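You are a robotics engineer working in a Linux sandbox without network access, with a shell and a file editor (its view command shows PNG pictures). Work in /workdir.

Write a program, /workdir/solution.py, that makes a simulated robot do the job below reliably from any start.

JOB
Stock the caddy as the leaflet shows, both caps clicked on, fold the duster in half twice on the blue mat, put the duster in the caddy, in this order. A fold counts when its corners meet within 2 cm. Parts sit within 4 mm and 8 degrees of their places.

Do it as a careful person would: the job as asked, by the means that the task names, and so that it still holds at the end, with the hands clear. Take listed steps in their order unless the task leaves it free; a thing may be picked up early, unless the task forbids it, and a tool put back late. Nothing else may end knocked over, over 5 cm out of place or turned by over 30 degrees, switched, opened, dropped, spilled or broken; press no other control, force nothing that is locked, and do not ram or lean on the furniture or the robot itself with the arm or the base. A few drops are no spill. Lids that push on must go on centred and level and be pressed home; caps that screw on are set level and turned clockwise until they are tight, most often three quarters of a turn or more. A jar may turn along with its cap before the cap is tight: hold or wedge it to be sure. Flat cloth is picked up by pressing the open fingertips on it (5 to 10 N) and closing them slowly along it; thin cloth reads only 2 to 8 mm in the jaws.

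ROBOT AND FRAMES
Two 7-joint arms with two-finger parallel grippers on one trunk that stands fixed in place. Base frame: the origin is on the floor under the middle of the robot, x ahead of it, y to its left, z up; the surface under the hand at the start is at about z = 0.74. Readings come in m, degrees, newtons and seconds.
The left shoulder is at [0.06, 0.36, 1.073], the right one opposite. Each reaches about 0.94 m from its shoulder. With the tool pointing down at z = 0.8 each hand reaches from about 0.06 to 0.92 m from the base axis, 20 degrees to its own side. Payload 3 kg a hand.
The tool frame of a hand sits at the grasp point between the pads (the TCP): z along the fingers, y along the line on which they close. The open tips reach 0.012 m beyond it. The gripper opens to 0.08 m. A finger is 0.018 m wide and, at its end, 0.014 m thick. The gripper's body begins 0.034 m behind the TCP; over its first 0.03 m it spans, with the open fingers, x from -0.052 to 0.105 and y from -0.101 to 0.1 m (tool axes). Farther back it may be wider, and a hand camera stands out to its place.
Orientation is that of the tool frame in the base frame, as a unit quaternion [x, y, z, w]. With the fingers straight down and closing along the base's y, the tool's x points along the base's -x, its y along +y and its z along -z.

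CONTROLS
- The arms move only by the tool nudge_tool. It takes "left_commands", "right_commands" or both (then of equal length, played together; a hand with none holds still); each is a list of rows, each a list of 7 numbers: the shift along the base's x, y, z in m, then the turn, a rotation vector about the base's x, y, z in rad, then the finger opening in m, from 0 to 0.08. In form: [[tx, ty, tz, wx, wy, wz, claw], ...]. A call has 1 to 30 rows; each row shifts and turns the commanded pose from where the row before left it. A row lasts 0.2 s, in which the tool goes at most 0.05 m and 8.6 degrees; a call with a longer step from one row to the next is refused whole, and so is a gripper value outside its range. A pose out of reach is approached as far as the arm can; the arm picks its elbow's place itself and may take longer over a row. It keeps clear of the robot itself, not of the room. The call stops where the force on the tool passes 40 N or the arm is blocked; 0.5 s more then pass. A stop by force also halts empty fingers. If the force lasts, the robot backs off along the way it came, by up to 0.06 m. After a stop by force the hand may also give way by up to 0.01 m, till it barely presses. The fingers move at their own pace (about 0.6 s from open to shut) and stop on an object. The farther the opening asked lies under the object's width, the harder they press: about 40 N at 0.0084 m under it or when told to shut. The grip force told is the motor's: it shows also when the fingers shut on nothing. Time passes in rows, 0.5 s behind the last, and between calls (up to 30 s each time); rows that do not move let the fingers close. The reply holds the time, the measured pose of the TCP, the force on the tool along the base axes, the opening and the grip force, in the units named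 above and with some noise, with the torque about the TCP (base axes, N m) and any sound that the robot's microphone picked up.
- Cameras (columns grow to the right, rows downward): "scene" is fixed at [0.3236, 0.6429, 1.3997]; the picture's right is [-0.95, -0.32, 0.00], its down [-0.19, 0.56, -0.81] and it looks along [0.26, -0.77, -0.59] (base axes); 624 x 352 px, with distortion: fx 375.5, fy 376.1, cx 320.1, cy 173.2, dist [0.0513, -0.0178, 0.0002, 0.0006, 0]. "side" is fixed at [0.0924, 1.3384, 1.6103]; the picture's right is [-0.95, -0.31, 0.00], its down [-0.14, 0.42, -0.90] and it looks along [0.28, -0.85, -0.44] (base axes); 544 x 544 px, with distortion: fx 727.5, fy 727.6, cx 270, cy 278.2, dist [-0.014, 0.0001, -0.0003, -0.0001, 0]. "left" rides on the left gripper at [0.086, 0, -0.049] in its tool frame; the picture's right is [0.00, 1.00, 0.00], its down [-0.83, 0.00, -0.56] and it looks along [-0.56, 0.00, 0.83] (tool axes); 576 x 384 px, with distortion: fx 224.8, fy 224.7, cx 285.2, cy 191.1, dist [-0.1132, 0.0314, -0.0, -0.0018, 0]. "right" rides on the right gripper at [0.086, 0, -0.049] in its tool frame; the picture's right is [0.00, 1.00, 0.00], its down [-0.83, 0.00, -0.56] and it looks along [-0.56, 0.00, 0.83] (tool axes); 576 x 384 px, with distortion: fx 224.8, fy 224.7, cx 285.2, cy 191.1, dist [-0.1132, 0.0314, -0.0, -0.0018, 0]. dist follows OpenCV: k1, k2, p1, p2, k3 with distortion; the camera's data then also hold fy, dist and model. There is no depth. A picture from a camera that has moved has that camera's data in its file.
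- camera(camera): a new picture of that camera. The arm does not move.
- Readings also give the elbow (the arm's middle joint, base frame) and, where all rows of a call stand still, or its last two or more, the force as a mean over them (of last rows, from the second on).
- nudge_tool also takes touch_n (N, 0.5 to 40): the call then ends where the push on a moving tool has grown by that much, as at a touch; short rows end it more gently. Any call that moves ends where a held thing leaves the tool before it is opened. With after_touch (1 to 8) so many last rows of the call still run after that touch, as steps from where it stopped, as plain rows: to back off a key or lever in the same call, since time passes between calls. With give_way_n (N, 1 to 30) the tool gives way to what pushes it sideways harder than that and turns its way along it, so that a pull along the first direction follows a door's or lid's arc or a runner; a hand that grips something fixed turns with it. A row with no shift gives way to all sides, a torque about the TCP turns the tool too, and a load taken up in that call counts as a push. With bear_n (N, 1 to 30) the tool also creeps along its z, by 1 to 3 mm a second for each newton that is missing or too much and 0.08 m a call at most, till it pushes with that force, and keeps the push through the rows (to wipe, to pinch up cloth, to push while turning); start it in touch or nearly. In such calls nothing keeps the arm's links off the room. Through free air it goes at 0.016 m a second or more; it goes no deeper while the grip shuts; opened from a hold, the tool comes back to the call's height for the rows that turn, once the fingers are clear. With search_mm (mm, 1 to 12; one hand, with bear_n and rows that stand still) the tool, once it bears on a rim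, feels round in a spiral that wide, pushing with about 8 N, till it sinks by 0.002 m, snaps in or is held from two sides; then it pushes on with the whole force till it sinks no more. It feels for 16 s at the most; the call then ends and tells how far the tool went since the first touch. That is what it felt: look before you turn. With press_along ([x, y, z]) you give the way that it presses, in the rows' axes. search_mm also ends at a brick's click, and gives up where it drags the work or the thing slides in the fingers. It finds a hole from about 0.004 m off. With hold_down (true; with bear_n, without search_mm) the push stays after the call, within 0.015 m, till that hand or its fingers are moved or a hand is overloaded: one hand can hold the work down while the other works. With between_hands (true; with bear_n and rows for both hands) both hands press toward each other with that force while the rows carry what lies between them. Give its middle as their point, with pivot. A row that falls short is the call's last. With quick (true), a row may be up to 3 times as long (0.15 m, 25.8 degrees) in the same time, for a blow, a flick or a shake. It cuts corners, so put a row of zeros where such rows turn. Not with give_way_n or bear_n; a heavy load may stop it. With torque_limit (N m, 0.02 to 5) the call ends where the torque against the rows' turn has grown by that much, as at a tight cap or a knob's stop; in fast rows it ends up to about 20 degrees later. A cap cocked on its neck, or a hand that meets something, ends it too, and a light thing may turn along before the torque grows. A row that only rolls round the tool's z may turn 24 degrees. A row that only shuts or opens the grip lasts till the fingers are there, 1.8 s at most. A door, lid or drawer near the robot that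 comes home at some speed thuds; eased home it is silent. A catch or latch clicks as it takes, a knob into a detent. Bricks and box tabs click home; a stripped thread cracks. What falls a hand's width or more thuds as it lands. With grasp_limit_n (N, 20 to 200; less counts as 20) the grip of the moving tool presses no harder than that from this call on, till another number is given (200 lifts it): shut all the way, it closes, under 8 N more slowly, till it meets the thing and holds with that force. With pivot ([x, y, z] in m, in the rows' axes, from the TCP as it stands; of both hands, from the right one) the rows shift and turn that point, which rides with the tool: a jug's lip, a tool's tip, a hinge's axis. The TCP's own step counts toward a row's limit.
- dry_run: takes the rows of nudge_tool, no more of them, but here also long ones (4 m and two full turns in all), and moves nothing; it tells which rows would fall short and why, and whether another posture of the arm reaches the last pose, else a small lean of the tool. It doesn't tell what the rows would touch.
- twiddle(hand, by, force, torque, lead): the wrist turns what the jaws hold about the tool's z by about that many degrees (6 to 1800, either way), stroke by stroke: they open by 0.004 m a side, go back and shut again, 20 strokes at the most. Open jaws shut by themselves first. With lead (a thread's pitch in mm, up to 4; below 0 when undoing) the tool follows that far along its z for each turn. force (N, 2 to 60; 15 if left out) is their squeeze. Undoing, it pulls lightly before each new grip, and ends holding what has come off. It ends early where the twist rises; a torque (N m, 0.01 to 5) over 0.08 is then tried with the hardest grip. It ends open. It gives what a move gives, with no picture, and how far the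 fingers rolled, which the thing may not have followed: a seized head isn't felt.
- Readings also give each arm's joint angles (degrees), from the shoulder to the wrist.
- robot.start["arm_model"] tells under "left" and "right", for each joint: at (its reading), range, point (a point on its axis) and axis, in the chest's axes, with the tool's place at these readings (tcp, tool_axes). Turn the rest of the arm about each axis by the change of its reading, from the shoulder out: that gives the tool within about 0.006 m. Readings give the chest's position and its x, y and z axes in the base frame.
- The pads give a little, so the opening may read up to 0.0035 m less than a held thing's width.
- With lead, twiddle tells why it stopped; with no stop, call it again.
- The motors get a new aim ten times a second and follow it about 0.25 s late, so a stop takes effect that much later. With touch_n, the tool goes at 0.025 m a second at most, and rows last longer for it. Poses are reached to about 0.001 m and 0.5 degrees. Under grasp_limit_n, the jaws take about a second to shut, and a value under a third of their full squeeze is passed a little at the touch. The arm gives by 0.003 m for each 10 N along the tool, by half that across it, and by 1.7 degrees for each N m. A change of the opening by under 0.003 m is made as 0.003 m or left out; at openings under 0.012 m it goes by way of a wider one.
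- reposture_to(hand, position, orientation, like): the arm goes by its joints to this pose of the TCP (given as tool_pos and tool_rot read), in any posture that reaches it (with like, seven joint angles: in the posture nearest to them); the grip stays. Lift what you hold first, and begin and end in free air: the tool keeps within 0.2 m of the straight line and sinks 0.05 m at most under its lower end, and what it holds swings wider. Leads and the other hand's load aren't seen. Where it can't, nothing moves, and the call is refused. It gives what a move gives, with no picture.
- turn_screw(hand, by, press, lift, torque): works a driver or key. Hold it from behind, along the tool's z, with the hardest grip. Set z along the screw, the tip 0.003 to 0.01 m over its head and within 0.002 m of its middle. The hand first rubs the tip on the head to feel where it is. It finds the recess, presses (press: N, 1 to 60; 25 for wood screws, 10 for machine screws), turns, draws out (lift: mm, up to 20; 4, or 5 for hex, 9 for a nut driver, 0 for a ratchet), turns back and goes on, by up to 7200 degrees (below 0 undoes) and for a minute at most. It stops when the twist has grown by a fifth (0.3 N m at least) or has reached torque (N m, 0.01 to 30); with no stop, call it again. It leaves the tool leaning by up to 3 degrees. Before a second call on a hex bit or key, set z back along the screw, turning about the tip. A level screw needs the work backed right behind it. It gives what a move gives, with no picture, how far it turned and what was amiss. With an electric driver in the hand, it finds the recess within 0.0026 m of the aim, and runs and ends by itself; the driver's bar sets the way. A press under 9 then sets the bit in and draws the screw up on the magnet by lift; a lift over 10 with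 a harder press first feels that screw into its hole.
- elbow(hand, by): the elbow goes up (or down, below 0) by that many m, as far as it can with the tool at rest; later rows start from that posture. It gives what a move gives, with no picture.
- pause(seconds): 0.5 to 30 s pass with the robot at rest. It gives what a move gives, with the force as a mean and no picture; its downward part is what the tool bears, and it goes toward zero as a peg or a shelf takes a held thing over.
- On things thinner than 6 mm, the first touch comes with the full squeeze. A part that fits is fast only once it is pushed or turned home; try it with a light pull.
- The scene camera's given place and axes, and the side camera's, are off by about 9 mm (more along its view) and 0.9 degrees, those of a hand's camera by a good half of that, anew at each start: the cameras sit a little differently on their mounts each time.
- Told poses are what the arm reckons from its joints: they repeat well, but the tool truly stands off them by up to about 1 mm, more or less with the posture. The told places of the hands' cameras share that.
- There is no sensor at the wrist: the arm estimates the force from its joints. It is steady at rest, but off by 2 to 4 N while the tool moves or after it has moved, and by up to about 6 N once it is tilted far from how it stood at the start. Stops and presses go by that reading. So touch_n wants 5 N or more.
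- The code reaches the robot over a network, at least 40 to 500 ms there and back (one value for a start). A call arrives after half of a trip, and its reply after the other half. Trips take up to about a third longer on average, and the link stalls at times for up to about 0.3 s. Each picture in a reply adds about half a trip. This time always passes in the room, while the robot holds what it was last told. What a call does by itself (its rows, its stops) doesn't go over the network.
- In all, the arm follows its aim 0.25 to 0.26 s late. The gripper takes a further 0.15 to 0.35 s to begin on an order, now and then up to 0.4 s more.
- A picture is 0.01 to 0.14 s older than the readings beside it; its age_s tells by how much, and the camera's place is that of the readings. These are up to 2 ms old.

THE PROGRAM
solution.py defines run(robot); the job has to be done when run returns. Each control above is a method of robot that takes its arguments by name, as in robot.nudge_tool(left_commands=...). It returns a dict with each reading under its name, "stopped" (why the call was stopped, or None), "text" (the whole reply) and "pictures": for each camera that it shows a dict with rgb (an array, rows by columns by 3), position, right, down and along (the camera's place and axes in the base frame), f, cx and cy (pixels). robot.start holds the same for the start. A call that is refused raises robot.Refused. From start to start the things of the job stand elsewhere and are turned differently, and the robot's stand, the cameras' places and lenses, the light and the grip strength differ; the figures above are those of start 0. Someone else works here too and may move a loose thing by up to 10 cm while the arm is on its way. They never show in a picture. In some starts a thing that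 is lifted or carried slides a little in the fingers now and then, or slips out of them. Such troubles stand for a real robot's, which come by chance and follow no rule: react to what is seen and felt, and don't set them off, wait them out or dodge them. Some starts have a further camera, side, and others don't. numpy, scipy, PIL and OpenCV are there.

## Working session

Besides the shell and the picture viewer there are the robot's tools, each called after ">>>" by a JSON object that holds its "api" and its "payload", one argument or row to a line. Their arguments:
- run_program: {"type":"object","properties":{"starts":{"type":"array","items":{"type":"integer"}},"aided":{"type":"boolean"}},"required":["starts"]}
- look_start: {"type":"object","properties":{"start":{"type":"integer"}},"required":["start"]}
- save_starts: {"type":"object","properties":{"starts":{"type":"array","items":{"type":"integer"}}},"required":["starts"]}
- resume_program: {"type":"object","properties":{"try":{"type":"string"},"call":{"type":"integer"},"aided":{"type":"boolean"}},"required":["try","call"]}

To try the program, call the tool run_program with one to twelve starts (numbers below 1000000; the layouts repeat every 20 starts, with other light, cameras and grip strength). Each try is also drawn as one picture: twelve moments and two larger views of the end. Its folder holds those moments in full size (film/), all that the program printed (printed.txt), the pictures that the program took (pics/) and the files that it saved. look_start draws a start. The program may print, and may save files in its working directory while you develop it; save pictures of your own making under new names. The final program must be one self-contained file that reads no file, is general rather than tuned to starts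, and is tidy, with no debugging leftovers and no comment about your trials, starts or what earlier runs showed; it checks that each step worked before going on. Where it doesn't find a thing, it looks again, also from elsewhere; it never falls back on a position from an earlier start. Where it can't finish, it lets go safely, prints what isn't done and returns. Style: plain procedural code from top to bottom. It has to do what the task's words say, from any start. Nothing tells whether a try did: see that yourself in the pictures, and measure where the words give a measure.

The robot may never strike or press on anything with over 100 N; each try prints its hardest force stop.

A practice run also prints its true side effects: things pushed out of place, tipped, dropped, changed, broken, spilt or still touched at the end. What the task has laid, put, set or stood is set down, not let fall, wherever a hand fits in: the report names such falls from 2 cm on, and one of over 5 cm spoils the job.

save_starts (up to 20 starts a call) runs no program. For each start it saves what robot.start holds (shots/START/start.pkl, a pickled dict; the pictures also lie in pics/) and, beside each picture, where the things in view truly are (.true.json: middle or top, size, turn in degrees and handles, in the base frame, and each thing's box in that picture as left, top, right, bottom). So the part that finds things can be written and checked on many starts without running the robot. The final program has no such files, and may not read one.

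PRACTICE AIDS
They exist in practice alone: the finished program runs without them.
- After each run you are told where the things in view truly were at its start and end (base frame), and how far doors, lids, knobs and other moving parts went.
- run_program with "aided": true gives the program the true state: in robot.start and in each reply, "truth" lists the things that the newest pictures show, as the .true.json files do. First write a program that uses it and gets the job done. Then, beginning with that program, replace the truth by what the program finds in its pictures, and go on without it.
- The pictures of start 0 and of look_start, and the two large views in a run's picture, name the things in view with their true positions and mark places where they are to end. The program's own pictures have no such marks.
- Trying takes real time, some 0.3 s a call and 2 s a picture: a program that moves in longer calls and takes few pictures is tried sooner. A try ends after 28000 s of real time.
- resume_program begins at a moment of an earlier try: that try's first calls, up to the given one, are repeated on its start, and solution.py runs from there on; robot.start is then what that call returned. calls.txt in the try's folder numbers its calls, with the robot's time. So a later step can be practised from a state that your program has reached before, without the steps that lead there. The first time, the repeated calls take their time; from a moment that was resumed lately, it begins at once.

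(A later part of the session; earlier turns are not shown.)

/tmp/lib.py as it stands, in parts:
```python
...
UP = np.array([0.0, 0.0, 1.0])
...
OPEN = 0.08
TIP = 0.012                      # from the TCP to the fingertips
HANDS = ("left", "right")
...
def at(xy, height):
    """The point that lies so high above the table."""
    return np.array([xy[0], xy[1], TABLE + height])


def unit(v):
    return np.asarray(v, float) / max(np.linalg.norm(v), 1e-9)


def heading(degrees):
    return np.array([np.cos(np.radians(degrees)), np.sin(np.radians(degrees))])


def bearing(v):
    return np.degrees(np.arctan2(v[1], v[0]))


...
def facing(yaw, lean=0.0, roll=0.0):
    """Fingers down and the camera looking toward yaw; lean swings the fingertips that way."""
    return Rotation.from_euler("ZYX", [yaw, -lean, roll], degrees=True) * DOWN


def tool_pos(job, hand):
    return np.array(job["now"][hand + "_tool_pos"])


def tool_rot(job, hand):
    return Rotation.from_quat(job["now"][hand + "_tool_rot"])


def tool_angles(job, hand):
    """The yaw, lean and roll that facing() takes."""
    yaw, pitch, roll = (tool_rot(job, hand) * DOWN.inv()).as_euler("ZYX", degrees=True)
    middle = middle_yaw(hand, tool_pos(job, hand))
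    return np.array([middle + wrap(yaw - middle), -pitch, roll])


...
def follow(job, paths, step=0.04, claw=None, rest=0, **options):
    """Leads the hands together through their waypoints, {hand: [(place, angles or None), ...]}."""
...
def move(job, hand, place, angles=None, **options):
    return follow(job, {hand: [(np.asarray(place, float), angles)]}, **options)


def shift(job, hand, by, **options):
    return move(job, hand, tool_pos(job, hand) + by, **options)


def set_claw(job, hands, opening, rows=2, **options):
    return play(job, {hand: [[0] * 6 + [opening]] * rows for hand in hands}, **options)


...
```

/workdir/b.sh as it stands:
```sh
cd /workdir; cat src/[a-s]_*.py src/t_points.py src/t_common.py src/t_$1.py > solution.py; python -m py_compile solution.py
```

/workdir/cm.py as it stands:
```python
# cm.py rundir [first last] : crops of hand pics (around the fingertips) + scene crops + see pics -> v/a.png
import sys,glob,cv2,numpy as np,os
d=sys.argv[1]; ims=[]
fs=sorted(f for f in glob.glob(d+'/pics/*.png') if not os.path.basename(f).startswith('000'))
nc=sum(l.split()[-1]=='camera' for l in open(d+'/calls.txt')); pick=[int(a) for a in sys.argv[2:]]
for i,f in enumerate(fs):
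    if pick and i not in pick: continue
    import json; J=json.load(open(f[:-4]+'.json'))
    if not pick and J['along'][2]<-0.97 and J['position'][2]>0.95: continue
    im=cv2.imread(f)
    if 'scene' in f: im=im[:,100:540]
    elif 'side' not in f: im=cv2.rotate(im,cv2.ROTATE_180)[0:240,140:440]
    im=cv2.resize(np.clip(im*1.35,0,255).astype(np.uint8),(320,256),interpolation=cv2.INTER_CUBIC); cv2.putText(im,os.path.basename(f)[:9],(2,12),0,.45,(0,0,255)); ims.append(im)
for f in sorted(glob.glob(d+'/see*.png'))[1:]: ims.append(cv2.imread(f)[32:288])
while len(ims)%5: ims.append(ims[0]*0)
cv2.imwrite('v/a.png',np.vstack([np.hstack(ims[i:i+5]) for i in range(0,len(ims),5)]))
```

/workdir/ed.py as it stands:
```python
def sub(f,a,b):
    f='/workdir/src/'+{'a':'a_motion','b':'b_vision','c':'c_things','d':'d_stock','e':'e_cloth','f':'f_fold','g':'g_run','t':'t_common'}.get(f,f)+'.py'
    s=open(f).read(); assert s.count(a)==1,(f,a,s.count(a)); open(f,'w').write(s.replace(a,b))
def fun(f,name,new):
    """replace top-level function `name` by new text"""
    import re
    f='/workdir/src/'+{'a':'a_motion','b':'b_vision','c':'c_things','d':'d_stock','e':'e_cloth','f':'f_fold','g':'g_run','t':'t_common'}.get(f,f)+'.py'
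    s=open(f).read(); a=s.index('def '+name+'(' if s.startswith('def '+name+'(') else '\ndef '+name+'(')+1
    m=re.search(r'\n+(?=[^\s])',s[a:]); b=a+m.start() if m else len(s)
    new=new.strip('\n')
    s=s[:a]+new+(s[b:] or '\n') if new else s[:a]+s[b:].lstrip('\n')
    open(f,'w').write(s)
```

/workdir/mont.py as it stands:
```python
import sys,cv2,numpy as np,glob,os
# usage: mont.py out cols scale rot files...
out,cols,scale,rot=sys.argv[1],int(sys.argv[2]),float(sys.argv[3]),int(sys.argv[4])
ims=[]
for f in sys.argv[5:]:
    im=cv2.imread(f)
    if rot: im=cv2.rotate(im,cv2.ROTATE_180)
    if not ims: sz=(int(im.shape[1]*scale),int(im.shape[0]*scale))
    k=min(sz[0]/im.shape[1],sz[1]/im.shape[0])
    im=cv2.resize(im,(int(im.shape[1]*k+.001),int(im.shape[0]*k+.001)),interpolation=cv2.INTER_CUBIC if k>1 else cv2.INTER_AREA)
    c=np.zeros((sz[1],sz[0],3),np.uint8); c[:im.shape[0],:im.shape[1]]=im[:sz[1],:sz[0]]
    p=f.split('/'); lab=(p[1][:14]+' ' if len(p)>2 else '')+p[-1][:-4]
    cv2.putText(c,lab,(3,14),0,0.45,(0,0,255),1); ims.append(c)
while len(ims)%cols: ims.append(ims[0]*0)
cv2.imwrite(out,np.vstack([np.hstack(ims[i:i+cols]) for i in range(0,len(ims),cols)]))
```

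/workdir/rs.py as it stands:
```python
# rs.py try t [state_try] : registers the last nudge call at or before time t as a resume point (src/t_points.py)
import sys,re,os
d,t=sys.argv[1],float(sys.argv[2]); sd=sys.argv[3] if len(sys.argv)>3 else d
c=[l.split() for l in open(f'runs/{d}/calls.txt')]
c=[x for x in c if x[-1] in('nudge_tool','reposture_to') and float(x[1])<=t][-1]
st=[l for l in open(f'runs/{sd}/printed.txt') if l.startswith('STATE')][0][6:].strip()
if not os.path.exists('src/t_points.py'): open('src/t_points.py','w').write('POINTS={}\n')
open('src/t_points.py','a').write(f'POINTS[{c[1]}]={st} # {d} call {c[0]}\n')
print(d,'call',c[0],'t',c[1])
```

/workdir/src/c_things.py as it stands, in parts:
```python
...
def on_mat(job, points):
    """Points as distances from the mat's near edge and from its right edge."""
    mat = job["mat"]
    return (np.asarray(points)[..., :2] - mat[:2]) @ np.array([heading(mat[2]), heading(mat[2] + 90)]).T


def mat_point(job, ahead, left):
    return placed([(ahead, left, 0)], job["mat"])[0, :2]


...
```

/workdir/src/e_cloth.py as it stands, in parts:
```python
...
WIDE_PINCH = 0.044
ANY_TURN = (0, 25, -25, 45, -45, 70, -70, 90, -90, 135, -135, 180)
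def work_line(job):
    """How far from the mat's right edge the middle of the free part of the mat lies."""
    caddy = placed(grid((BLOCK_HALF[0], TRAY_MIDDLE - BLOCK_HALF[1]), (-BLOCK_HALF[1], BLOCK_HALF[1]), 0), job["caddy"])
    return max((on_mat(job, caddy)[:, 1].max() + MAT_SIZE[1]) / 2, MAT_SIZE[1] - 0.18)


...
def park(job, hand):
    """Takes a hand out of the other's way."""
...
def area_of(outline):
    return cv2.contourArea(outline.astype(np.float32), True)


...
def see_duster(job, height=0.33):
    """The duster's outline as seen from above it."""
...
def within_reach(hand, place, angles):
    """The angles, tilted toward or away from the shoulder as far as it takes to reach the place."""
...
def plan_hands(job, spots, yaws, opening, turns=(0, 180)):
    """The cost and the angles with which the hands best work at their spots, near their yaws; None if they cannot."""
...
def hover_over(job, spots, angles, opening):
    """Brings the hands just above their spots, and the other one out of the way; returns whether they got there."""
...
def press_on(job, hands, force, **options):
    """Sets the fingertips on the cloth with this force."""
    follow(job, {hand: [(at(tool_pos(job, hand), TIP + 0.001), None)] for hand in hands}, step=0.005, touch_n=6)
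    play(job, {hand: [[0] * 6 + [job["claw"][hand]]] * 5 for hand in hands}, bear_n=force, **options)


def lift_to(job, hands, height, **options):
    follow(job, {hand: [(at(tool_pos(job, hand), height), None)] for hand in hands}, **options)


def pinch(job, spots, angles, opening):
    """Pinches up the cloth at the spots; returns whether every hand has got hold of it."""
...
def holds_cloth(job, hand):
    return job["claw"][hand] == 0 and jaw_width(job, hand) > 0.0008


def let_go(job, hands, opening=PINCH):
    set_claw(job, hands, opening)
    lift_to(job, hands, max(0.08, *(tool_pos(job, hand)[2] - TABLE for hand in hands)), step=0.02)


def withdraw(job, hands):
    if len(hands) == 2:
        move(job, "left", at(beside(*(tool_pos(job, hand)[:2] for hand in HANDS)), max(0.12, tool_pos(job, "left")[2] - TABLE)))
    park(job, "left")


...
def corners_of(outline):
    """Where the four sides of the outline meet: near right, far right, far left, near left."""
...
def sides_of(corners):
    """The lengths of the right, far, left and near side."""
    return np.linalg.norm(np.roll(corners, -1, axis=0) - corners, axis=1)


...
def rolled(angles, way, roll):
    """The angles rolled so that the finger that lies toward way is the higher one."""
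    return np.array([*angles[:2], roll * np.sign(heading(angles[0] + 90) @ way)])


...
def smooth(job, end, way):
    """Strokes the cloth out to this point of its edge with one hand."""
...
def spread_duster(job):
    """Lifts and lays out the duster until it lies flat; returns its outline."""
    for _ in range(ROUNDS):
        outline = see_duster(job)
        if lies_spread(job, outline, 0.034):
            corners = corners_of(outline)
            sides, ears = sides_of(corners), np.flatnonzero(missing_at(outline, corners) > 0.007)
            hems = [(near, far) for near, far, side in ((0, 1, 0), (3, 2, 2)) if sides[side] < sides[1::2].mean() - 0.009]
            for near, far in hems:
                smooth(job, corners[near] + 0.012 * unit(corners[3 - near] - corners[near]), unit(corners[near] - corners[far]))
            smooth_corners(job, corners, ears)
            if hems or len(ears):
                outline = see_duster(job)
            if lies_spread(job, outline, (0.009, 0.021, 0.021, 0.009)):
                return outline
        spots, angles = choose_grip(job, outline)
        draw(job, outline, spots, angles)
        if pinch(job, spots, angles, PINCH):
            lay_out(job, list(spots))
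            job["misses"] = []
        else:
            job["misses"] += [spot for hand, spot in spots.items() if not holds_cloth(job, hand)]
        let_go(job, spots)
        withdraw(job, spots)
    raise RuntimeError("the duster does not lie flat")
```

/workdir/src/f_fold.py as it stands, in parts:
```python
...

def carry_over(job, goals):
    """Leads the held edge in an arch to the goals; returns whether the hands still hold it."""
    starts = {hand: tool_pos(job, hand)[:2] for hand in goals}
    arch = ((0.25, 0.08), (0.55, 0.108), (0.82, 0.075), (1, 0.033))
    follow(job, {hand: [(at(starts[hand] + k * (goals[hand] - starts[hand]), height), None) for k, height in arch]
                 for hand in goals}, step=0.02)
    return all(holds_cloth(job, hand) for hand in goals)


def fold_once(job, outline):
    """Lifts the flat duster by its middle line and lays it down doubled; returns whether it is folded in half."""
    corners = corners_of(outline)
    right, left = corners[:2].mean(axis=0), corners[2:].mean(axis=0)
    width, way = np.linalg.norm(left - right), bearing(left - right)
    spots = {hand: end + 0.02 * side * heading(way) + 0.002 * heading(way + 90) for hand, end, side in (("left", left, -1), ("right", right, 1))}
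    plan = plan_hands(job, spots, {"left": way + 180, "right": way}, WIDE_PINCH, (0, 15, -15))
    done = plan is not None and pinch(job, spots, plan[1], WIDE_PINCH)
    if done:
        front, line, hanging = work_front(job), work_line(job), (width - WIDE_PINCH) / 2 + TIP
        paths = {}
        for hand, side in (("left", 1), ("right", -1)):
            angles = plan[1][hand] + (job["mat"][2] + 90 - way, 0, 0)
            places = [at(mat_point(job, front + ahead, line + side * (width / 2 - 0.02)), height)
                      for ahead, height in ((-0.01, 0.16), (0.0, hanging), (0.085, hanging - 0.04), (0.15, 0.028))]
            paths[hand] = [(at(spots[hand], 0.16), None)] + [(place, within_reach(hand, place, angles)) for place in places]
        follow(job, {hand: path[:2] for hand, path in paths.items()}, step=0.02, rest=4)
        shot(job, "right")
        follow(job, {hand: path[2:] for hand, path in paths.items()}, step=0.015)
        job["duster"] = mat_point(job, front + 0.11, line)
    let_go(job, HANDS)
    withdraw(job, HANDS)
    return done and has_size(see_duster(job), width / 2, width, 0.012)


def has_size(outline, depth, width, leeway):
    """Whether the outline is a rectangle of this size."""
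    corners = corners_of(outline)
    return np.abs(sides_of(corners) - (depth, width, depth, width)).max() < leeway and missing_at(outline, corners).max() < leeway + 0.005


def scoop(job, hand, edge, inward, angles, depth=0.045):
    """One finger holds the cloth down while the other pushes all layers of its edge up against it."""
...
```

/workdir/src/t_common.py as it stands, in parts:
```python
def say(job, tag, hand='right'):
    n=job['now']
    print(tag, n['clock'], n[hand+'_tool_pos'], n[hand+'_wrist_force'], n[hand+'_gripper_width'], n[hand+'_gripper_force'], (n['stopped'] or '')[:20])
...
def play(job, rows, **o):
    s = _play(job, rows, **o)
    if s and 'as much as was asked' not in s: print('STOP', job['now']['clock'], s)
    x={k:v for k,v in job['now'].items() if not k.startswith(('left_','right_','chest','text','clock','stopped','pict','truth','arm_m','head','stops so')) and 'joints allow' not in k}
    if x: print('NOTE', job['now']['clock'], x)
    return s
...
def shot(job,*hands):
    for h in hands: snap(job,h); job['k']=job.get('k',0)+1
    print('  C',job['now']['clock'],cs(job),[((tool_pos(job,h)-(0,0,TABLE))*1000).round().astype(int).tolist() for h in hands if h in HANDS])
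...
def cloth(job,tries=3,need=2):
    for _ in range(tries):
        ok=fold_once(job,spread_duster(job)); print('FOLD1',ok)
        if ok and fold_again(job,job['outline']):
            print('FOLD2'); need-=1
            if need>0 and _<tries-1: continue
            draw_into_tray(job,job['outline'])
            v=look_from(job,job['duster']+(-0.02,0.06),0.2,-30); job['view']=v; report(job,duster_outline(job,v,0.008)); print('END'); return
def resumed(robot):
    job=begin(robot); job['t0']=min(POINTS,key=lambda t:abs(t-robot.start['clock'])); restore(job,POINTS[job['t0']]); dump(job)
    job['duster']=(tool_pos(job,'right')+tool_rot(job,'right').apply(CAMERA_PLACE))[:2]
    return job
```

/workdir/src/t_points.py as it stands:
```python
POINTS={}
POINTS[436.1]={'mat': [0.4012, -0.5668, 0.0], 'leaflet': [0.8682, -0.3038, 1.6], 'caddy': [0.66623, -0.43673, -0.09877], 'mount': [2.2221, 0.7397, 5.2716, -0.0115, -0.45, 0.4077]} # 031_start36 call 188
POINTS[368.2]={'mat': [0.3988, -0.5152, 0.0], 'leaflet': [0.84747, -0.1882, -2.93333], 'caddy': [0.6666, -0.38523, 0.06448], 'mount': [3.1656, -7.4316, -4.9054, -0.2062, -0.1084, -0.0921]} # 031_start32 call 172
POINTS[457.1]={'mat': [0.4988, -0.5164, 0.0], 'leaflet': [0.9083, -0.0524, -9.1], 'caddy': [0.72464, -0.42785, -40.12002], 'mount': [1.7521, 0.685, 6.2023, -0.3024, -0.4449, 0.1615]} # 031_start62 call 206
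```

```bash
cd /workdir && cat > pt.py <<'E'
# pt.py run:t[:x0,y0,x1,y1] ... -> crops of hand pictures nearest to the times, v/a.png ; run:sN = see pic
import sys,glob,os,cv2,numpy as np
ims=[]
for a in sys.argv[1:]:
    r,t,*box=a.split(':'); d=glob.glob('runs/'+r+'*')[0]
    if t[0]=='s': im=cv2.imread(f'{d}/see{int(t[1:]):02d}.png')
    else:
        ts=[float(l.split()[1]) for l in open(d+'/calls.txt') if l.split()[-1]=='camera']
        fs=sorted((f for f in glob.glob(d+'/pics/*.png') if not os.path.basename(f).startswith('000')),key=lambda f:int(os.path.basename(f).split('_')[0]))
        ts=ts[len(ts)-len(fs):]; f=fs[int(np.argmin(np.abs(np.array(ts)-float(t))))]
        im=cv2.imread(f)
        if 'scene' not in f and 'side' not in f: im=cv2.rotate(im,cv2.ROTATE_180)
        x0,y0,x1,y1=map(int,box[0].split(',')) if box else (170,60,410,300); im=im[y0:y1,x0:x1]
    im=cv2.resize(np.clip(im*1.3,0,255).astype(np.uint8),(380,380),interpolation=cv2.INTER_CUBIC); cv2.putText(im,a,(2,12),0,.45,(0,0,255)); ims.append(im)
n=min(4,len(ims))
while len(ims)%n: ims.append(ims[0]*0)
cv2.imwrite('v/a.png',np.vstack([np.hstack(ims[i:i+n]) for i in range(0,len(ims),n)]))
E
python pt.py 031_start36:s5 031_start36:s6 031_start36:467.5 031_start36:s7 031_start62:s24 031_start62:1468.5 031_start32:s5 031_start32:s6; python mont.py v/b.png 2 0.9 0 runs/029_start31/pics/000_scene.png runs/031_start36/pics/000_scene.png
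```

```text
(no output)
```

View /workdir/v/a.png

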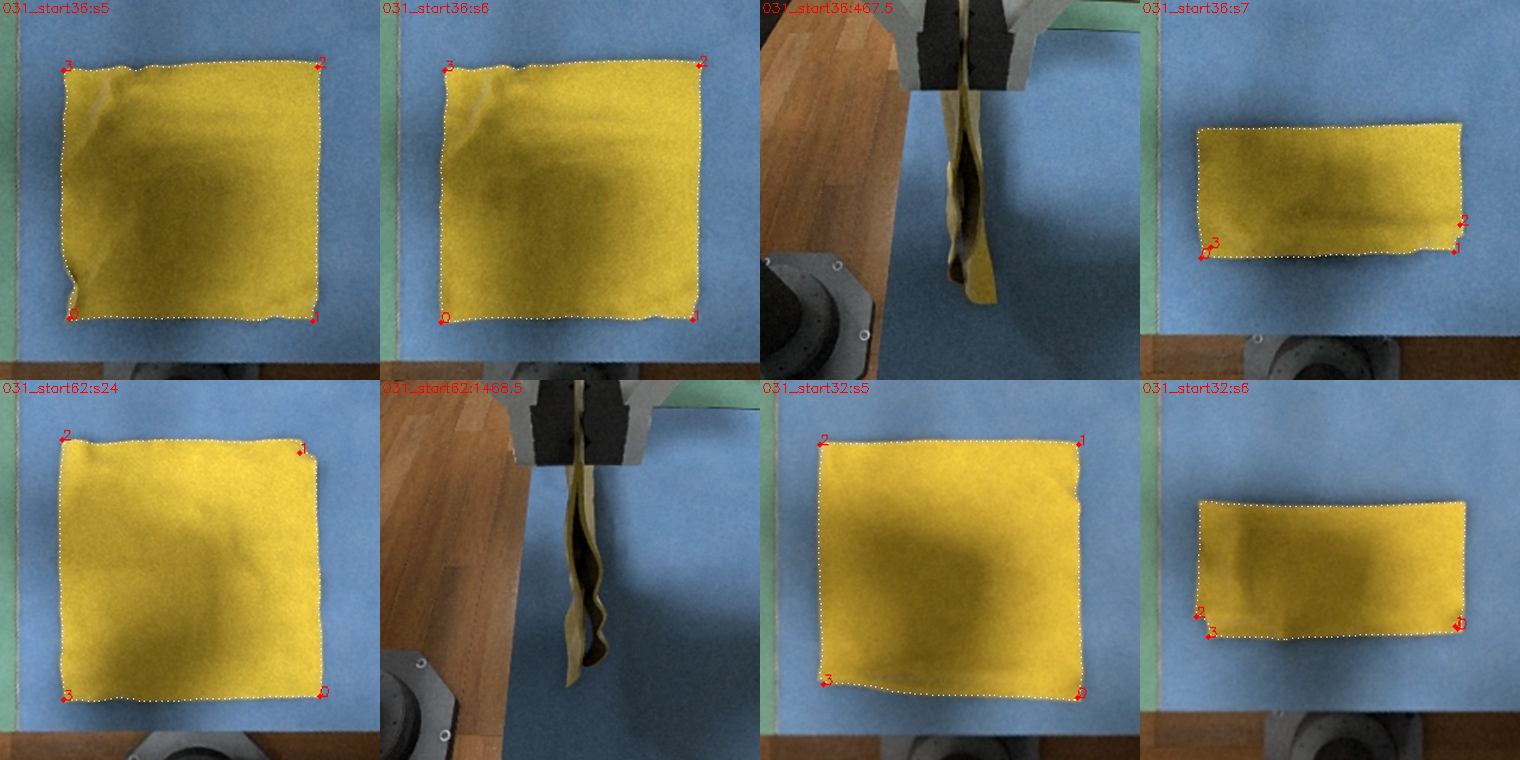

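View /workdir/v/b.png

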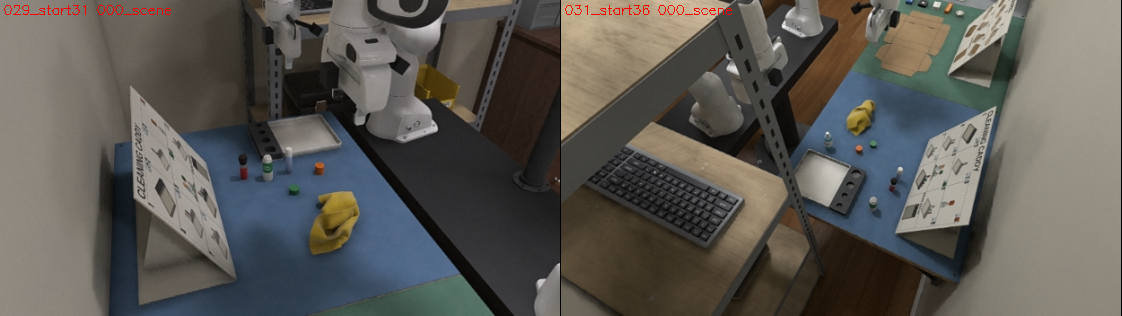

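```bash
cd /workdir && python - <<'E'
from ed import *
fun('f','fold_once','''
def fold_once(job, outline):
    """Lifts the flat duster by its middle line and draws it onto the mat doubled; returns whether it is folded in half."""
    corners = corners_of(outline)
    right, left = corners[:2].mean(axis=0), corners[2:].mean(axis=0)
    width, way = np.linalg.norm(left - right), bearing(left - right)
    spots = {hand: end + 0.02 * side * heading(way) + 0.004 * heading(way + 90) for hand, end, side in (("left", left, -1), ("right", right, 1))}
    plan = plan_hands(job, spots, {"left": way + 180, "right": way}, WIDE_PINCH, (0, 15, -15))
    done = plan is not None and pinch(job, spots, plan[1], WIDE_PINCH)
    if done:
        first, line = max(-0.05, 0.27 - job["mat"][0]), work_line(job)
        last = min(first + 0.26, on_mat(job, job["leaflet"])[0] - 0.08)
        paths = {}
        for hand, side in (("left", 1), ("right", -1)):
            angles = plan[1][hand] + (job["mat"][2] + 90 - way, 0, 0)
            places = [at(mat_point(job, first + k * (last - first), line + side * (width / 2 - 0.02)), height)
                      for k, height in ((0, 0.16), (0, 0.135), (0.45, 0.112), (0.72, 0.085), (1, 0.028))]
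            paths[hand] = [(at(spots[hand], 0.16), None)] + [(place, within_reach(hand, place, angles)) for place in places]
        follow(job, {hand: path[:2] for hand, path in paths.items()}, step=0.02, rest=4)
        shot(job, "right")
        follow(job, {hand: path[2:] for hand, path in paths.items()}, step=0.015)
        job["duster"] = mat_point(job, last - 0.06, line)
    let_go(job, HANDS)
    withdraw(job, HANDS)
    return done and has_size(see_duster(job), width / 2, width, 0.012)
''')
fun('f','carry_over','''
def carry_over(job, goal, way):
    """Leads the held edge in an arch to the goal and lets it fall forward there; returns whether it got there."""
    start, angles = tool_pos(job, "right")[:2], tool_angles(job, "right")
    path = []
    for k, height, roll in ((0.25, 0.068, 0), (0.55, 0.096, -8), (0.82, 0.063, -18), (1, 0.021, -25)):
        leaning = rolled(angles, way, roll)
        path.append((at(start + k * (goal - start), height) - facing(*leaning).apply(TIP * UP), leaning))
    follow(job, {"right": path}, step=0.02)
    shot(job, "right")
    arrived = holds_cloth(job, "right")
    set_claw(job, ["right"], 0.024)
    shift(job, "right", tool_rot(job, "right").apply(-0.06 * UP), step=0.015)
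    return arrived
''')
fun('f','fold_again','''
def drag_top(job, spot, by):
    """Draws the top layer along under the shut fingertips."""
    plan = plan_hands(job, {"right": spot}, {"right": 0}, 0.012, ANY_TURN)
    if plan and hover_over(job, {"right": spot}, plan[1], 0.012):
        press_on(job, ["right"], 4)
        play(job, {"right": [[*by / 6, 0, 0, 0, 0, 0.012]] * 6}, bear_n=4)
        lift_to(job, ["right"], 0.07, step=0.02)


def fold_again(job, outline):
    """Lays the right end of the once folded duster on its left end; returns whether it is folded in four."""
    corners = corners_of(outline)
    right, left = corners[:2].mean(axis=0), corners[2:].mean(axis=0)
    way, half = unit(left - right), sides_of(corners).sum() / 6
    plan = plan_hands(job, {"right": right + 0.03 * way}, {"right": bearing(way) - 90}, OPEN)
    done = plan is not None and scoop(job, "right", right, way, plan[1]["right"]) and carry_over(job, left - 0.054 * way, way)
    let_go(job, ["right"])
    job["duster"] = left - half / 2 * way
    if not done or not has_size(see_duster(job), half, half, 0.03):
        return False
    corners = corners_of(job["outline"])
    for share in (0.5, 0.09):
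        smooth(job, corners[3] + share * (corners[2] - corners[3]), way)
    corners = corners_of(see_duster(job))
    short = 2 * (sides_of(corners)[3] - half + 0.002)
    print("short", short)
    if short > 0.006:
        drag_top(job, corners[3] - (short + 0.02) * way + 0.025 * unit(corners[2] - corners[3]), short * way)
    return has_size(see_duster(job), half, half, 0.03)
''')
sub('e',"(0.009, 0.021, 0.021, 0.009)","0.009")
E
cat > src/t_fold.py <<'E'

def run(robot):
    job = resumed(robot)
    try:
        o=see_duster(job)
        if area_of(o)>0.05: print(fold_once(job,o))
        if area_of(job['outline'])>0.028: print(fold_again(job,job['outline']))
    except RuntimeError as e: print('FAILED',e)
    print(' '*2500)
E
sh b.sh fold
cat > ll.sh <<'E'
# ll.sh N : logs of last N runs, short
cd /workdir; for d in $(ls -d runs/* | tail -$1); do echo "== $d"; grep -v -E '^ *$|^STATE' $d/printed.txt | sed -E 's/stopped in row [0-9]+//; s/; the commanded.*//' | cut -c1-230; done; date
E
```

```text
(no output)
```

>>> {"api": "resume_program", "payload": {
  "try": "031_start36",
  "call": 188,
  "aided": true
}}

```text
start 36: the program ran to its end; ended at 594 s after 63 calls; force stops 0; side effects: none; picture: runs/035_start36/film.png
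truly, at the start (base frame, m): screen spray middle [0.513, -0.295, 0.788], turned -2.0 degrees; swab tube middle [0.77, -0.458, 0.775], turned 111.0 degrees; dusting brush middle [0.805, -0.362, 0.777], turned 169.0 degrees; key cleaner middle [0.81, -0.315, 0.78], turned -90.0 degrees; spray cap middle [0.63, -0.261, 0.753], turned -147.0 degrees; tube cap middle [0.67, -0.211, 0.748], turned 10.0 degrees; duster middle [0.572, -0.108, 0.765], its own corners [[0.529, -0.119, 0.741], [0.587, -0.197, 0.741], [0.541, -0.183, 0.743], [0.59, -0.017, 0.742]], 17% lying open; blue mat top [0.747, -0.207, 0.74], turned -90.0 degrees; caddy top [0.542, -0.436, 0.744], turned -90.0 degrees; keyboard middle [0.29, -0.758, 1.044], turned -180.0 degrees; caddy middle [0.574, -0.436, 0.752], turned -90.0 degrees; postal box lid flap middle [0.602, 0.25, 0.741], turned to 0.0 degrees (shut 90.0, open 0.0)
truly, at the end (base frame, m): screen spray middle [0.667, -0.369, 0.792], turned -11.0 degrees; swab tube middle [0.667, -0.42, 0.779], turned 106.0 degrees; dusting brush middle [0.666, -0.466, 0.781], turned -156.0 degrees; key cleaner middle [0.666, -0.507, 0.784], turned -55.0 degrees; spray cap middle [0.667, -0.369, 0.831], turned -150.0 degrees; tube cap middle [0.667, -0.42, 0.815], turned -8.0 degrees; duster middle [0.554, 0.048, 0.746], its own corners [[0.491, 0.125, 0.747], [0.491, 0.113, 0.75], [0.5, 0.105, 0.756], [0.499, 0.124, 0.743]], 27% lying open; blue mat top [0.747, -0.207, 0.74], turned -90.0 degrees; caddy top [0.542, -0.435, 0.744], turned -90.0 degrees; postal box right lid wing middle [0.49, 0.344, 0.741], turned to 0.0 degrees (shut 90.0, open 0.0); postal box right back ear middle [0.48, 0.45, 0.741], turned to 0.0 degrees (shut 90.0, open 0.0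); postal box lid middle [0.602, 0.347, 0.741], turned to 0.0 degrees (shut 90.0, open 0.0); postal box back wall middle [0.602, 0.449, 0.741], turned to -0.0 degrees (shut 90.0, open 0.0); postal box right side middle [0.48, 0.557, 0.741], turned to 0.0 degrees (shut 90.0, open 0.0); postal box lid flap middle [0.602, 0.25, 0.741], turned to 0.0 degrees (shut 90.0, open 0.0); postal box middle [0.602, 0.557, 0.741], turned -180.0 degrees
truly, parts that move: postal box lid flap turns from 90 (shut) to 0 (open) degrees: 0 at the start, 0 to 0 on the way, 0 at the end; postal box right lid wing turns from 90 (shut) to 0 (open) degrees: 0 at the start, 0 to 0 on the way, 0 at the end; postal box right back ear turns from 90 (shut) to 0 (open) degrees: 0 at the start, 0 to 0 on the way, 0 at the end; postal box lid turns from 90 (shut) to 0 (open) degrees: 0 at the start, 0 to 0 on the way, 0 at the end; postal box back wall turns from 90 (shut) to 0 (open) degrees: -0 at the start, -0 to -0 on the way, -0 at the end; postal box right side turns from 90 (shut) to 0 (open) degrees: 0 at the start, 0 to 0 on the way, 0 at the end; postal box left lid wing turns from 90 (shut) to 0 (open) degrees: 0 at the start, 0 to 0 on the way, 0 at the end; postal box left back ear turns from 90 (shut) to 0 (open) degrees: 0 at the start, 0 to 0 on the way, 0 at the end
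```

>>> {"api": "resume_program", "payload": {
  "try": "031_start32",
  "call": 172,
  "aided": true
}}

```text
start 32: the program ran to its end; ended at 512 s after 60 calls; force stops 0; side effects: none; picture: runs/036_start32/film.png
truly, at the start (base frame, m): screen spray middle [0.782, -0.19, 0.788], turned 114.0 degrees; swab tube middle [0.744, -0.261, 0.775], turned 0.0 degrees; dusting brush middle [0.618, -0.209, 0.777], turned -145.0 degrees; key cleaner middle [0.692, -0.209, 0.78], turned -97.0 degrees; spray cap middle [0.57, -0.254, 0.753], turned 174.0 degrees; tube cap middle [0.556, -0.19, 0.748], turned 156.0 degrees; duster middle [0.58, -0.037, 0.766], its own corners [[0.546, -0.063, 0.741], [0.614, -0.098, 0.741], [0.587, -0.128, 0.741], [0.601, 0.038, 0.741]], 16% lying open; blue mat top [0.747, -0.158, 0.74], turned -90.0 degrees; caddy top [0.542, -0.386, 0.744], turned -90.0 degrees; caddy middle [0.574, -0.386, 0.752], turned -90.0 degrees; postal box lid flap middle [0.602, 0.3, 0.741], turned to 0.0 degrees (shut 90.0, open 0.0); keyboard middle [0.29, -0.708, 1.044], turned 180.0 degrees; postal box left lid wing middle [0.714, 0.394, 0.741], turned to 0.0 degrees (shut 90.0, open 0.0); postal box lid middle [0.602, 0.397, 0.741], turned to 0.0 degrees (shut 90.0, open 0.0)
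truly, at the end (base frame, m): screen spray middle [0.667, -0.32, 0.792], turned 112.0 degrees; swab tube middle [0.667, -0.37, 0.779], turned 61.0 degrees; dusting brush middle [0.666, -0.415, 0.781], turned -15.0 degrees; key cleaner middle [0.666, -0.457, 0.784], turned -67.0 degrees; spray cap middle [0.667, -0.32, 0.831], turned -177.0 degrees; tube cap middle [0.667, -0.37, 0.815], turned -17.0 degrees; duster middle [0.558, 0.101, 0.744], its own corners [[0.5, 0.174, 0.746], [0.497, 0.159, 0.748], [0.505, 0.179, 0.742], [0.498, 0.174, 0.745]], 27% lying open; blue mat top [0.747, -0.158, 0.74], turned -90.0 degrees; caddy top [0.542, -0.386, 0.744], turned -90.0 degrees; postal box right lid wing middle [0.49, 0.394, 0.741], turned to 0.0 degrees (shut 90.0, open 0.0); postal box right back ear middle [0.48, 0.5, 0.741], turned to 0.0 degrees (shut 90.0, open 0.0); postal box lid middle [0.602, 0.397, 0.741], turned to 0.0 degrees (shut 90.0, open 0.0); postal box back wall middle [0.602, 0.499, 0.741], turned to -0.0 degrees (shut 90.0, open 0.0); postal box right side middle [0.48, 0.607, 0.741], turned to 0.0 degrees (shut 90.0, open 0.0); postal box lid flap middle [0.602, 0.3, 0.741], turned to 0.0 degrees (shut 90.0, open 0.0); postal box middle [0.602, 0.607, 0.741], turned 180.0 degrees
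truly, parts that move: postal box lid flap turns from 90 (shut) to 0 (open) degrees: 0 at the start, 0 to 0 on the way, 0 at the end; postal box left lid wing turns from 90 (shut) to 0 (open) degrees: 0 at the start, 0 to 0 on the way, 0 at the end; postal box lid turns from 90 (shut) to 0 (open) degrees: 0 at the start, 0 to 0 on the way, 0 at the end; postal box right lid wing turns from 90 (shut) to 0 (open) degrees: 0 at the start, 0 to 0 on the way, 0 at the end; postal box right back ear turns from 90 (shut) to 0 (open) degrees: 0 at the start, 0 to 0 on the way, 0 at the end; postal box back wall turns from 90 (shut) to 0 (open) degrees: -0 at the start, -0 to -0 on the way, -0 at the end; postal box right side turns from 90 (shut) to 0 (open) degrees: 0 at the start, 0 to 0 on the way, 0 at the end; postal box left back ear turns from 90 (shut) to 0 (open) degrees: 0 at the start, 0 to 0 on the way, 0 at the end
```

```bash
cd /workdir && sh ll.sh 2
```

```text
== runs/035_start36
SEE 1 437.8 0.93 0.754 (441 107 7) (443 -158 1) (711 -164 12) (706 103 4) Q [[447 -161] [720 -167] [706 102] [445 109]] [274. 269. 261. 271.] []
  pinched 460.2 [0.0023, 0.0025]
  C 465.6 (342 110 24) (361 -159 24) (373 -166 32) (377 94 28) [[351, -144, 159]]
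SEE 2 484.2 0.5 0.758 (491 111 4) (491 -160 1) (498 -167 1) (498 106 2) Q [[493 -167] [625 -164] [626 107] [487 110]] [132. 271. 138. 278.] [9, 8]
True
  scooped 0.0036
  C 512.4 (490 109 4) (517 28 47) (529 35 47) (498 106 2) [[558, 60, 32]]
SEE 3 527.3 0.27 0.766 (490 109 7) (492 95 19) (511 86 20) (498 106 3) Q [[487 -39] [626 -38] [626 107] [491 106]] [140. 145. 135. 145.] [14, 31, 21, 8, 12, 23]
SEE 4 567.3 0.27 0.76 (489 108 7) (490 96 10) (499 87 16) (497 107 3) Q [[487 -38] [625 -40] [629 108] [491 106]] [139. 148. 138. 144.] [12, 23, 12, 8, 13, 20]
short 0.01855534476771525
SEE 5 593.2 0.27 0.76 (491 125 7) (491 113 10) (500 105 16) (499 124 3) Q [[482 -21] [620 -29] [630 118] [493 123]] [139. 147. 137. 145.] [11, 21, 12, 8, 13, 19]
True
== runs/036_start32
SEE 1 369.6 0.96 0.755 (438 -113 15) (704 -115 1) (704 158 1) (451 154 1) Q [[435 -118] [709 -112] [706 160] [448 155]] [274. 272. 258. 274.] []
  pinched 395.1 [0.0026, 0.0026]
  C 400.2 (333 -107 27) (342 -107 28) (355 159 31) (349 158 30) [[349, -96, 160]]
SEE 2 417.8 0.5 0.756 (493 -111 16) (496 -109 12) (500 163 7) (498 159 15) Q [[489 -116] [626 -117] [626 160] [490 162]] [137. 277. 136. 278.] [3, 4]
True
  scooped 0.0035
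  C 444.3 (499 111 53) (510 96 46) (501 160 8) (498 154 15) [[557, 112, 32]]
SEE 3 457.6 0.26 0.769 (495 153 8) (500 138 12) (500 162 4) (495 155 6) Q [[489 12] [628 22] [626 159] [492 159]] [140. 137. 134. 147.] [15, 10, 23, 2, 17, 8]
SEE 4 495.7 0.27 0.765 (498 163 6) (496 147 8) (503 168 2) (497 162 4) Q [[489 23] [627 23] [633 159] [494 165]] [138. 137. 139. 143.] [16, 7, 22, 1, 15, 8]
short 0.013267665823205207
SEE 5 511.7 0.27 0.765 (500 174 6) (497 159 8) (505 179 2) (498 174 5) Q [[485 34] [623 28] [634 163] [496 178]] [137. 136. 139. 144.] [15, 7, 21, 2, 15, 8]
True
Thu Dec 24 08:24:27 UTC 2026
```

```bash
cd /workdir
python rs.py 036_start32 417.8
cat > src/t_x.py <<'E'

def run(robot):
    job = resumed(robot)
    c=corners_of(see_duster(job)); way=unit(c[3]-c[0]); spot=c.mean(0); yaw=bearing(way)-90
    op=0.07
    hover_over(job,{'right':spot},{'right':np.array([yaw,0,0])},op)
    press_on(job,['right'],7)
    play(job,{'right':[[0]*6+[w] for w in np.linspace(op,0.02,9)[1:]]},bear_n=7,grasp_limit_n=200); shot(job,'right')
    play(job,{'right':[[0]*6+[w] for w in (.014,.007,0)]},bear_n=7); shot(job,'right'); say(job,'shut')
    lift_to(job,['right'],0.07,step=0.01,rest=2); shot(job,'right')
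    lift_to(job,['right'],0.16,step=0.01,rest=3); shot(job,'right','scene'); say(job,'up')
    move(job,'left',at(spot+(0,0.28),0.16),(-90,20)); shot(job,'left'); park(job,'left')
    p=[(at(spot-k*way,h),None) for k,h in ((-0.12,0.15),(-0.12,0.135),(0.0,0.105),(0.07,0.075),(0.14,0.028))]
    follow(job,{'right':p},step=0.015); shot(job,'right')
    let_go(job,['right']); job['duster']=spot-0.08*way; see_duster(job)
    print(' '*2500)
E
sh b.sh x
```

```text
036_start32 call 189 t 417.8
```

>>> {"api": "resume_program", "payload": {
  "try": "036_start32",
  "call": 189,
  "aided": true
}}

```text
start 32: the program ran to its end; ended at 470 s after 27 calls; force stops 0; side effects: none; picture: runs/037_start32/film.png
truly, at the start (base frame, m): screen spray middle [0.782, -0.19, 0.788], turned 114.0 degrees; swab tube middle [0.744, -0.261, 0.775], turned 0.0 degrees; dusting brush middle [0.618, -0.209, 0.777], turned -145.0 degrees; key cleaner middle [0.692, -0.209, 0.78], turned -97.0 degrees; spray cap middle [0.57, -0.254, 0.753], turned 174.0 degrees; tube cap middle [0.556, -0.19, 0.748], turned 156.0 degrees; duster middle [0.58, -0.037, 0.766], its own corners [[0.546, -0.063, 0.741], [0.614, -0.098, 0.741], [0.587, -0.128, 0.741], [0.601, 0.038, 0.741]], 16% lying open; blue mat top [0.747, -0.158, 0.74], turned -90.0 degrees; caddy top [0.542, -0.386, 0.744], turned -90.0 degrees; caddy middle [0.574, -0.386, 0.752], turned -90.0 degrees; postal box lid flap middle [0.602, 0.3, 0.741], turned to 0.0 degrees (shut 90.0, open 0.0); keyboard middle [0.29, -0.708, 1.044], turned 180.0 degrees; postal box left lid wing middle [0.714, 0.394, 0.741], turned to 0.0 degrees (shut 90.0, open 0.0); postal box lid middle [0.602, 0.397, 0.741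], turned to 0.0 degrees (shut 90.0, open 0.0)
truly, at the end (base frame, m): screen spray middle [0.667, -0.32, 0.792], turned 112.0 degrees; swab tube middle [0.667, -0.37, 0.779], turned 61.0 degrees; dusting brush middle [0.666, -0.415, 0.781], turned -15.0 degrees; key cleaner middle [0.666, -0.457, 0.784], turned -67.0 degrees; spray cap middle [0.667, -0.32, 0.831], turned -177.0 degrees; tube cap middle [0.667, -0.37, 0.815], turned -17.0 degrees; duster middle [0.555, -0.073, 0.746], its own corners [[0.491, -0.024, 0.742], [0.5, -0.014, 0.741], [0.5, 0.017, 0.741], [0.492, -0.011, 0.755]], 28% lying open; blue mat top [0.747, -0.158, 0.74], turned -90.0 degrees; caddy top [0.542, -0.386, 0.744], turned -90.0 degrees; postal box right lid wing middle [0.49, 0.394, 0.741], turned to 0.0 degrees (shut 90.0, open 0.0); postal box right back ear middle [0.48, 0.5, 0.741], turned to 0.0 degrees (shut 90.0, open 0.0); postal box lid middle [0.602, 0.397, 0.741], turned to 0.0 degrees (shut 90.0, open 0.0); postal box back wall middle [0.602, 0.499, 0.741], turned to -0.0 degrees (shut 90.0, open 0.0); postal box right side middle [0.48, 0.607, 0.741], turned to 0.0 degrees (shut 90.0, open 0.0); postal box lid flap middle [0.602, 0.3, 0.741], turned to 0.0 degrees (shut 90.0, open 0.0); postal box middle [0.602, 0.607, 0.741], turned 180.0 degrees
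truly, parts that move: postal box lid flap turns from 90 (shut) to 0 (open) degrees: 0 at the start, 0 to 0 on the way, 0 at the end; postal box left lid wing turns from 90 (shut) to 0 (open) degrees: 0 at the start, 0 to 0 on the way, 0 at the end; postal box lid turns from 90 (shut) to 0 (open) degrees: 0 at the start, 0 to 0 on the way, 0 at the end; postal box right lid wing turns from 90 (shut) to 0 (open) degrees: 0 at the start, 0 to 0 on the way, 0 at the end; postal box right back ear turns from 90 (shut) to 0 (open) degrees: 0 at the start, 0 to 0 on the way, 0 at the end; postal box back wall turns from 90 (shut) to 0 (open) degrees: -0 at the start, -0 to -0 on the way, -0 at the end; postal box right side turns from 90 (shut) to 0 (open) degrees: 0 at the start, 0 to 0 on the way, 0 at the end; postal box left back ear turns from 90 (shut) to 0 (open) degrees: 0 at the start, 0 to 0 on the way, 0 at the end
```

```bash
cd /workdir && sh ll.sh 1; python cm.py $(ls -d runs/* | tail -1)
```

```text
== runs/037_start32
SEE 1 419.2 0.5 0.756 (493 -111 16) (496 -109 12) (500 163 7) (498 159 15) Q [[490 -116] [626 -118] [626 160] [489 162]] [136. 278. 136. 278.] [3, 4]
  C 436.6 (494 -88 15) (498 -89 13) (503 151 9) (499 136 12) [[558, 23, 14]]
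  C 441.4 (494 -84 15) (498 -86 13) (503 151 9) (499 129 13) [[558, 22, 14]]
shut 441.4 [0.5582, 0.0222, 0.7542] [0.3, -1.8, 5.7] 0.003 24.4 
  C 443.7 (489 -57 14) (494 -58 13) (502 139 9) (497 116 8) [[558, 22, 69]]
  C 447.0 (506 -9 40) (505 6 36) (504 28 7) (497 38 37) [[558, 23, 160]]
up 447.0 [0.5575, 0.0226, 0.9001] [-1.0, 1.2, 1.6] 0.003 24.3 
  C 449.0 (504 -8 41) (504 7 36) (504 28 7) (497 38 37) [[557, 302, 160]]
  C 459.2 (491 -24 2) (500 -14 1) (500 17 1) (493 -12 17) [[558, -118, 29]]
SEE 2 469.6 0.28 0.771 (491 -24 2) (500 -14 1) (500 17 1) (492 -11 15) Q [[484 -149] [624 -142] [627 9] [494 16]] [140. 151. 133. 165.] [13, 41, 31, 13, 8, 29]
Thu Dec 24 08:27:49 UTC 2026
```

View /workdir/v/a.png

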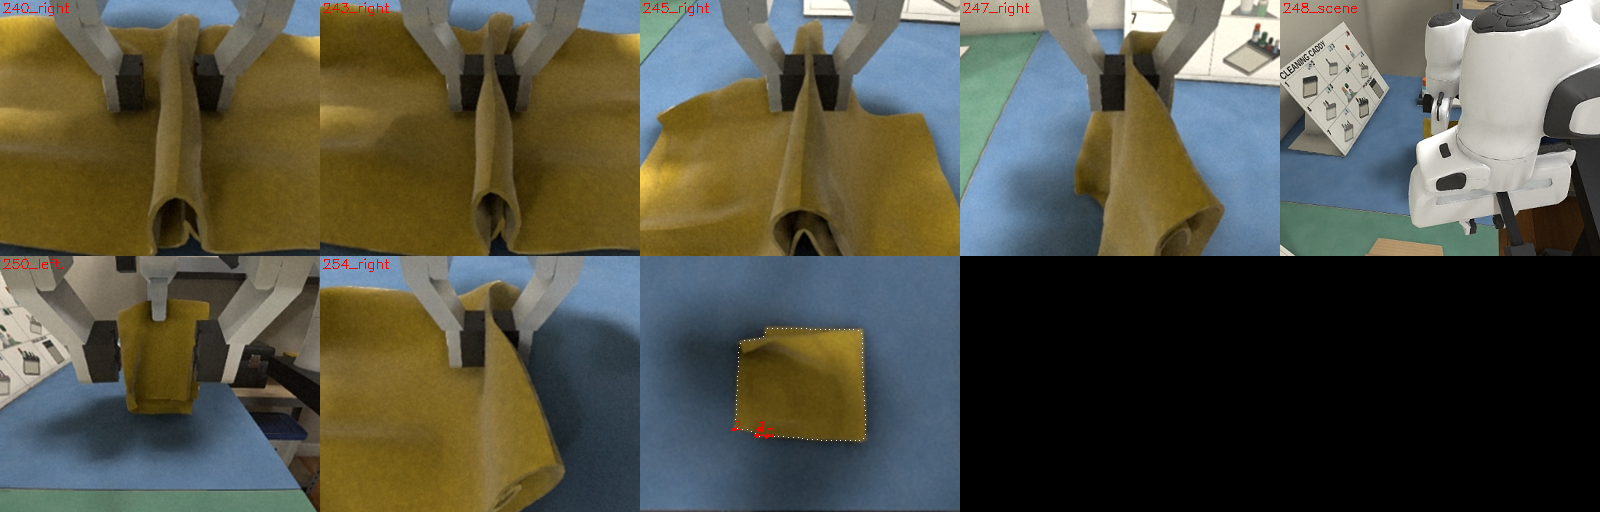

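```bash
cd /workdir && cat > src/t_x.py <<'E'

def run(robot):
    job = resumed(robot)
    c=corners_of(see_duster(job)); way=unit(c[3]-c[0]); yaw=bearing(way)-90; spot=c[1:3].mean(0)-0.03*heading(yaw)
    op=0.06; F=9
    hover_over(job,{'right':spot},{'right':np.array([yaw,0,0])},op)
    press_on(job,['right'],F)
    play(job,{'right':[[0]*6+[w] for w in np.linspace(op,0.0,10)[1:]]},bear_n=F,grasp_limit_n=200); shot(job,'right'); say(job,'shut')
    lift_to(job,['right'],0.07,step=0.01,rest=2); shot(job,'right')
    lift_to(job,['right'],0.17,step=0.01,rest=3); shot(job,'right'); say(job,'up')
    move(job,'left',at(spot+(0,0.28),0.16),(-90,20)); shot(job,'left'); park(job,'left')
    p=[(at(spot-k*way,h),None) for k,h in ((-0.12,0.17),(-0.12,0.145),(0.0,0.115),(0.07,0.08),(0.14,0.028))]
    follow(job,{'right':p},step=0.015); shot(job,'right')
    let_go(job,['right']); job['duster']=spot-0.08*way; see_duster(job)
    print(' '*2500)
E
sh b.sh x
```

```text
(no output)
```

>>> {"api": "resume_program", "payload": {
  "try": "036_start32",
  "call": 189,
  "aided": true
}}

```text
start 32: the program ran to its end; ended at 471 s after 24 calls; force stops 0; side effects: none; picture: runs/038_start32/film.png
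truly, at the start (base frame, m): screen spray middle [0.782, -0.19, 0.788], turned 114.0 degrees; swab tube middle [0.744, -0.261, 0.775], turned 0.0 degrees; dusting brush middle [0.618, -0.209, 0.777], turned -145.0 degrees; key cleaner middle [0.692, -0.209, 0.78], turned -97.0 degrees; spray cap middle [0.57, -0.254, 0.753], turned 174.0 degrees; tube cap middle [0.556, -0.19, 0.748], turned 156.0 degrees; duster middle [0.58, -0.037, 0.766], its own corners [[0.546, -0.063, 0.741], [0.614, -0.098, 0.741], [0.587, -0.128, 0.741], [0.601, 0.038, 0.741]], 16% lying open; blue mat top [0.747, -0.158, 0.74], turned -90.0 degrees; caddy top [0.542, -0.386, 0.744], turned -90.0 degrees; caddy middle [0.574, -0.386, 0.752], turned -90.0 degrees; postal box lid flap middle [0.602, 0.3, 0.741], turned to 0.0 degrees (shut 90.0, open 0.0); keyboard middle [0.29, -0.708, 1.044], turned 180.0 degrees; postal box left lid wing middle [0.714, 0.394, 0.741], turned to 0.0 degrees (shut 90.0, open 0.0); postal box lid middle [0.602, 0.397, 0.741], turned to 0.0 degrees (shut 90.0, open 0.0)
truly, at the end (base frame, m): screen spray middle [0.667, -0.32, 0.792], turned 112.0 degrees; swab tube middle [0.667, -0.37, 0.779], turned 61.0 degrees; dusting brush middle [0.666, -0.415, 0.781], turned -15.0 degrees; key cleaner middle [0.666, -0.457, 0.784], turned -67.0 degrees; spray cap middle [0.667, -0.32, 0.831], turned -177.0 degrees; tube cap middle [0.667, -0.37, 0.815], turned -17.0 degrees; duster middle [0.567, -0.068, 0.747], its own corners [[0.513, -0.007, 0.741], [0.517, 0.001, 0.741], [0.548, 0.033, 0.747], [0.522, 0.009, 0.758]], 28% lying open; blue mat top [0.747, -0.158, 0.74], turned -90.0 degrees; caddy top [0.542, -0.386, 0.744], turned -90.0 degrees; postal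 box right lid wing middle [0.49, 0.394, 0.741], turned to 0.0 degrees (shut 90.0, open 0.0); postal box right back ear middle [0.48, 0.5, 0.741], turned to 0.0 degrees (shut 90.0, open 0.0); postal box lid middle [0.602, 0.397, 0.741], turned to 0.0 degrees (shut 90.0, open 0.0); postal box back wall middle [0.602, 0.499, 0.741], turned to -0.0 degrees (shut 90.0, open 0.0); postal box right side middle [0.48, 0.607, 0.741], turned to 0.0 degrees (shut 90.0, open 0.0); postal box lid flap middle [0.602, 0.3, 0.741], turned to 0.0 degrees (shut 90.0, open 0.0); postal box middle [0.602, 0.607, 0.741], turned 180.0 degrees
truly, parts that move: postal box lid flap turns from 90 (shut) to 0 (open) degrees: 0 at the start, 0 to 0 on the way, 0 at the end; postal box left lid wing turns from 90 (shut) to 0 (open) degrees: 0 at the start, 0 to 0 on the way, 0 at the end; postal box lid turns from 90 (shut) to 0 (open) degrees: 0 at the start, 0 to 0 on the way, 0 at the end; postal box right lid wing turns from 90 (shut) to 0 (open) degrees: 0 at the start, 0 to 0 on the way, 0 at the end; postal box right back ear turns from 90 (shut) to 0 (open) degrees: 0 at the start, 0 to 0 on the way, 0 at the end; postal box back wall turns from 90 (shut) to 0 (open) degrees: -0 at the start, -0 to -0 on the way, -0 at the end; postal box right side turns from 90 (shut) to 0 (open) degrees: 0 at the start, 0 to 0 on the way, 0 at the end; postal box left back ear turns from 90 (shut) to 0 (open) degrees: 0 at the start, 0 to 0 on the way, 0 at the end
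```

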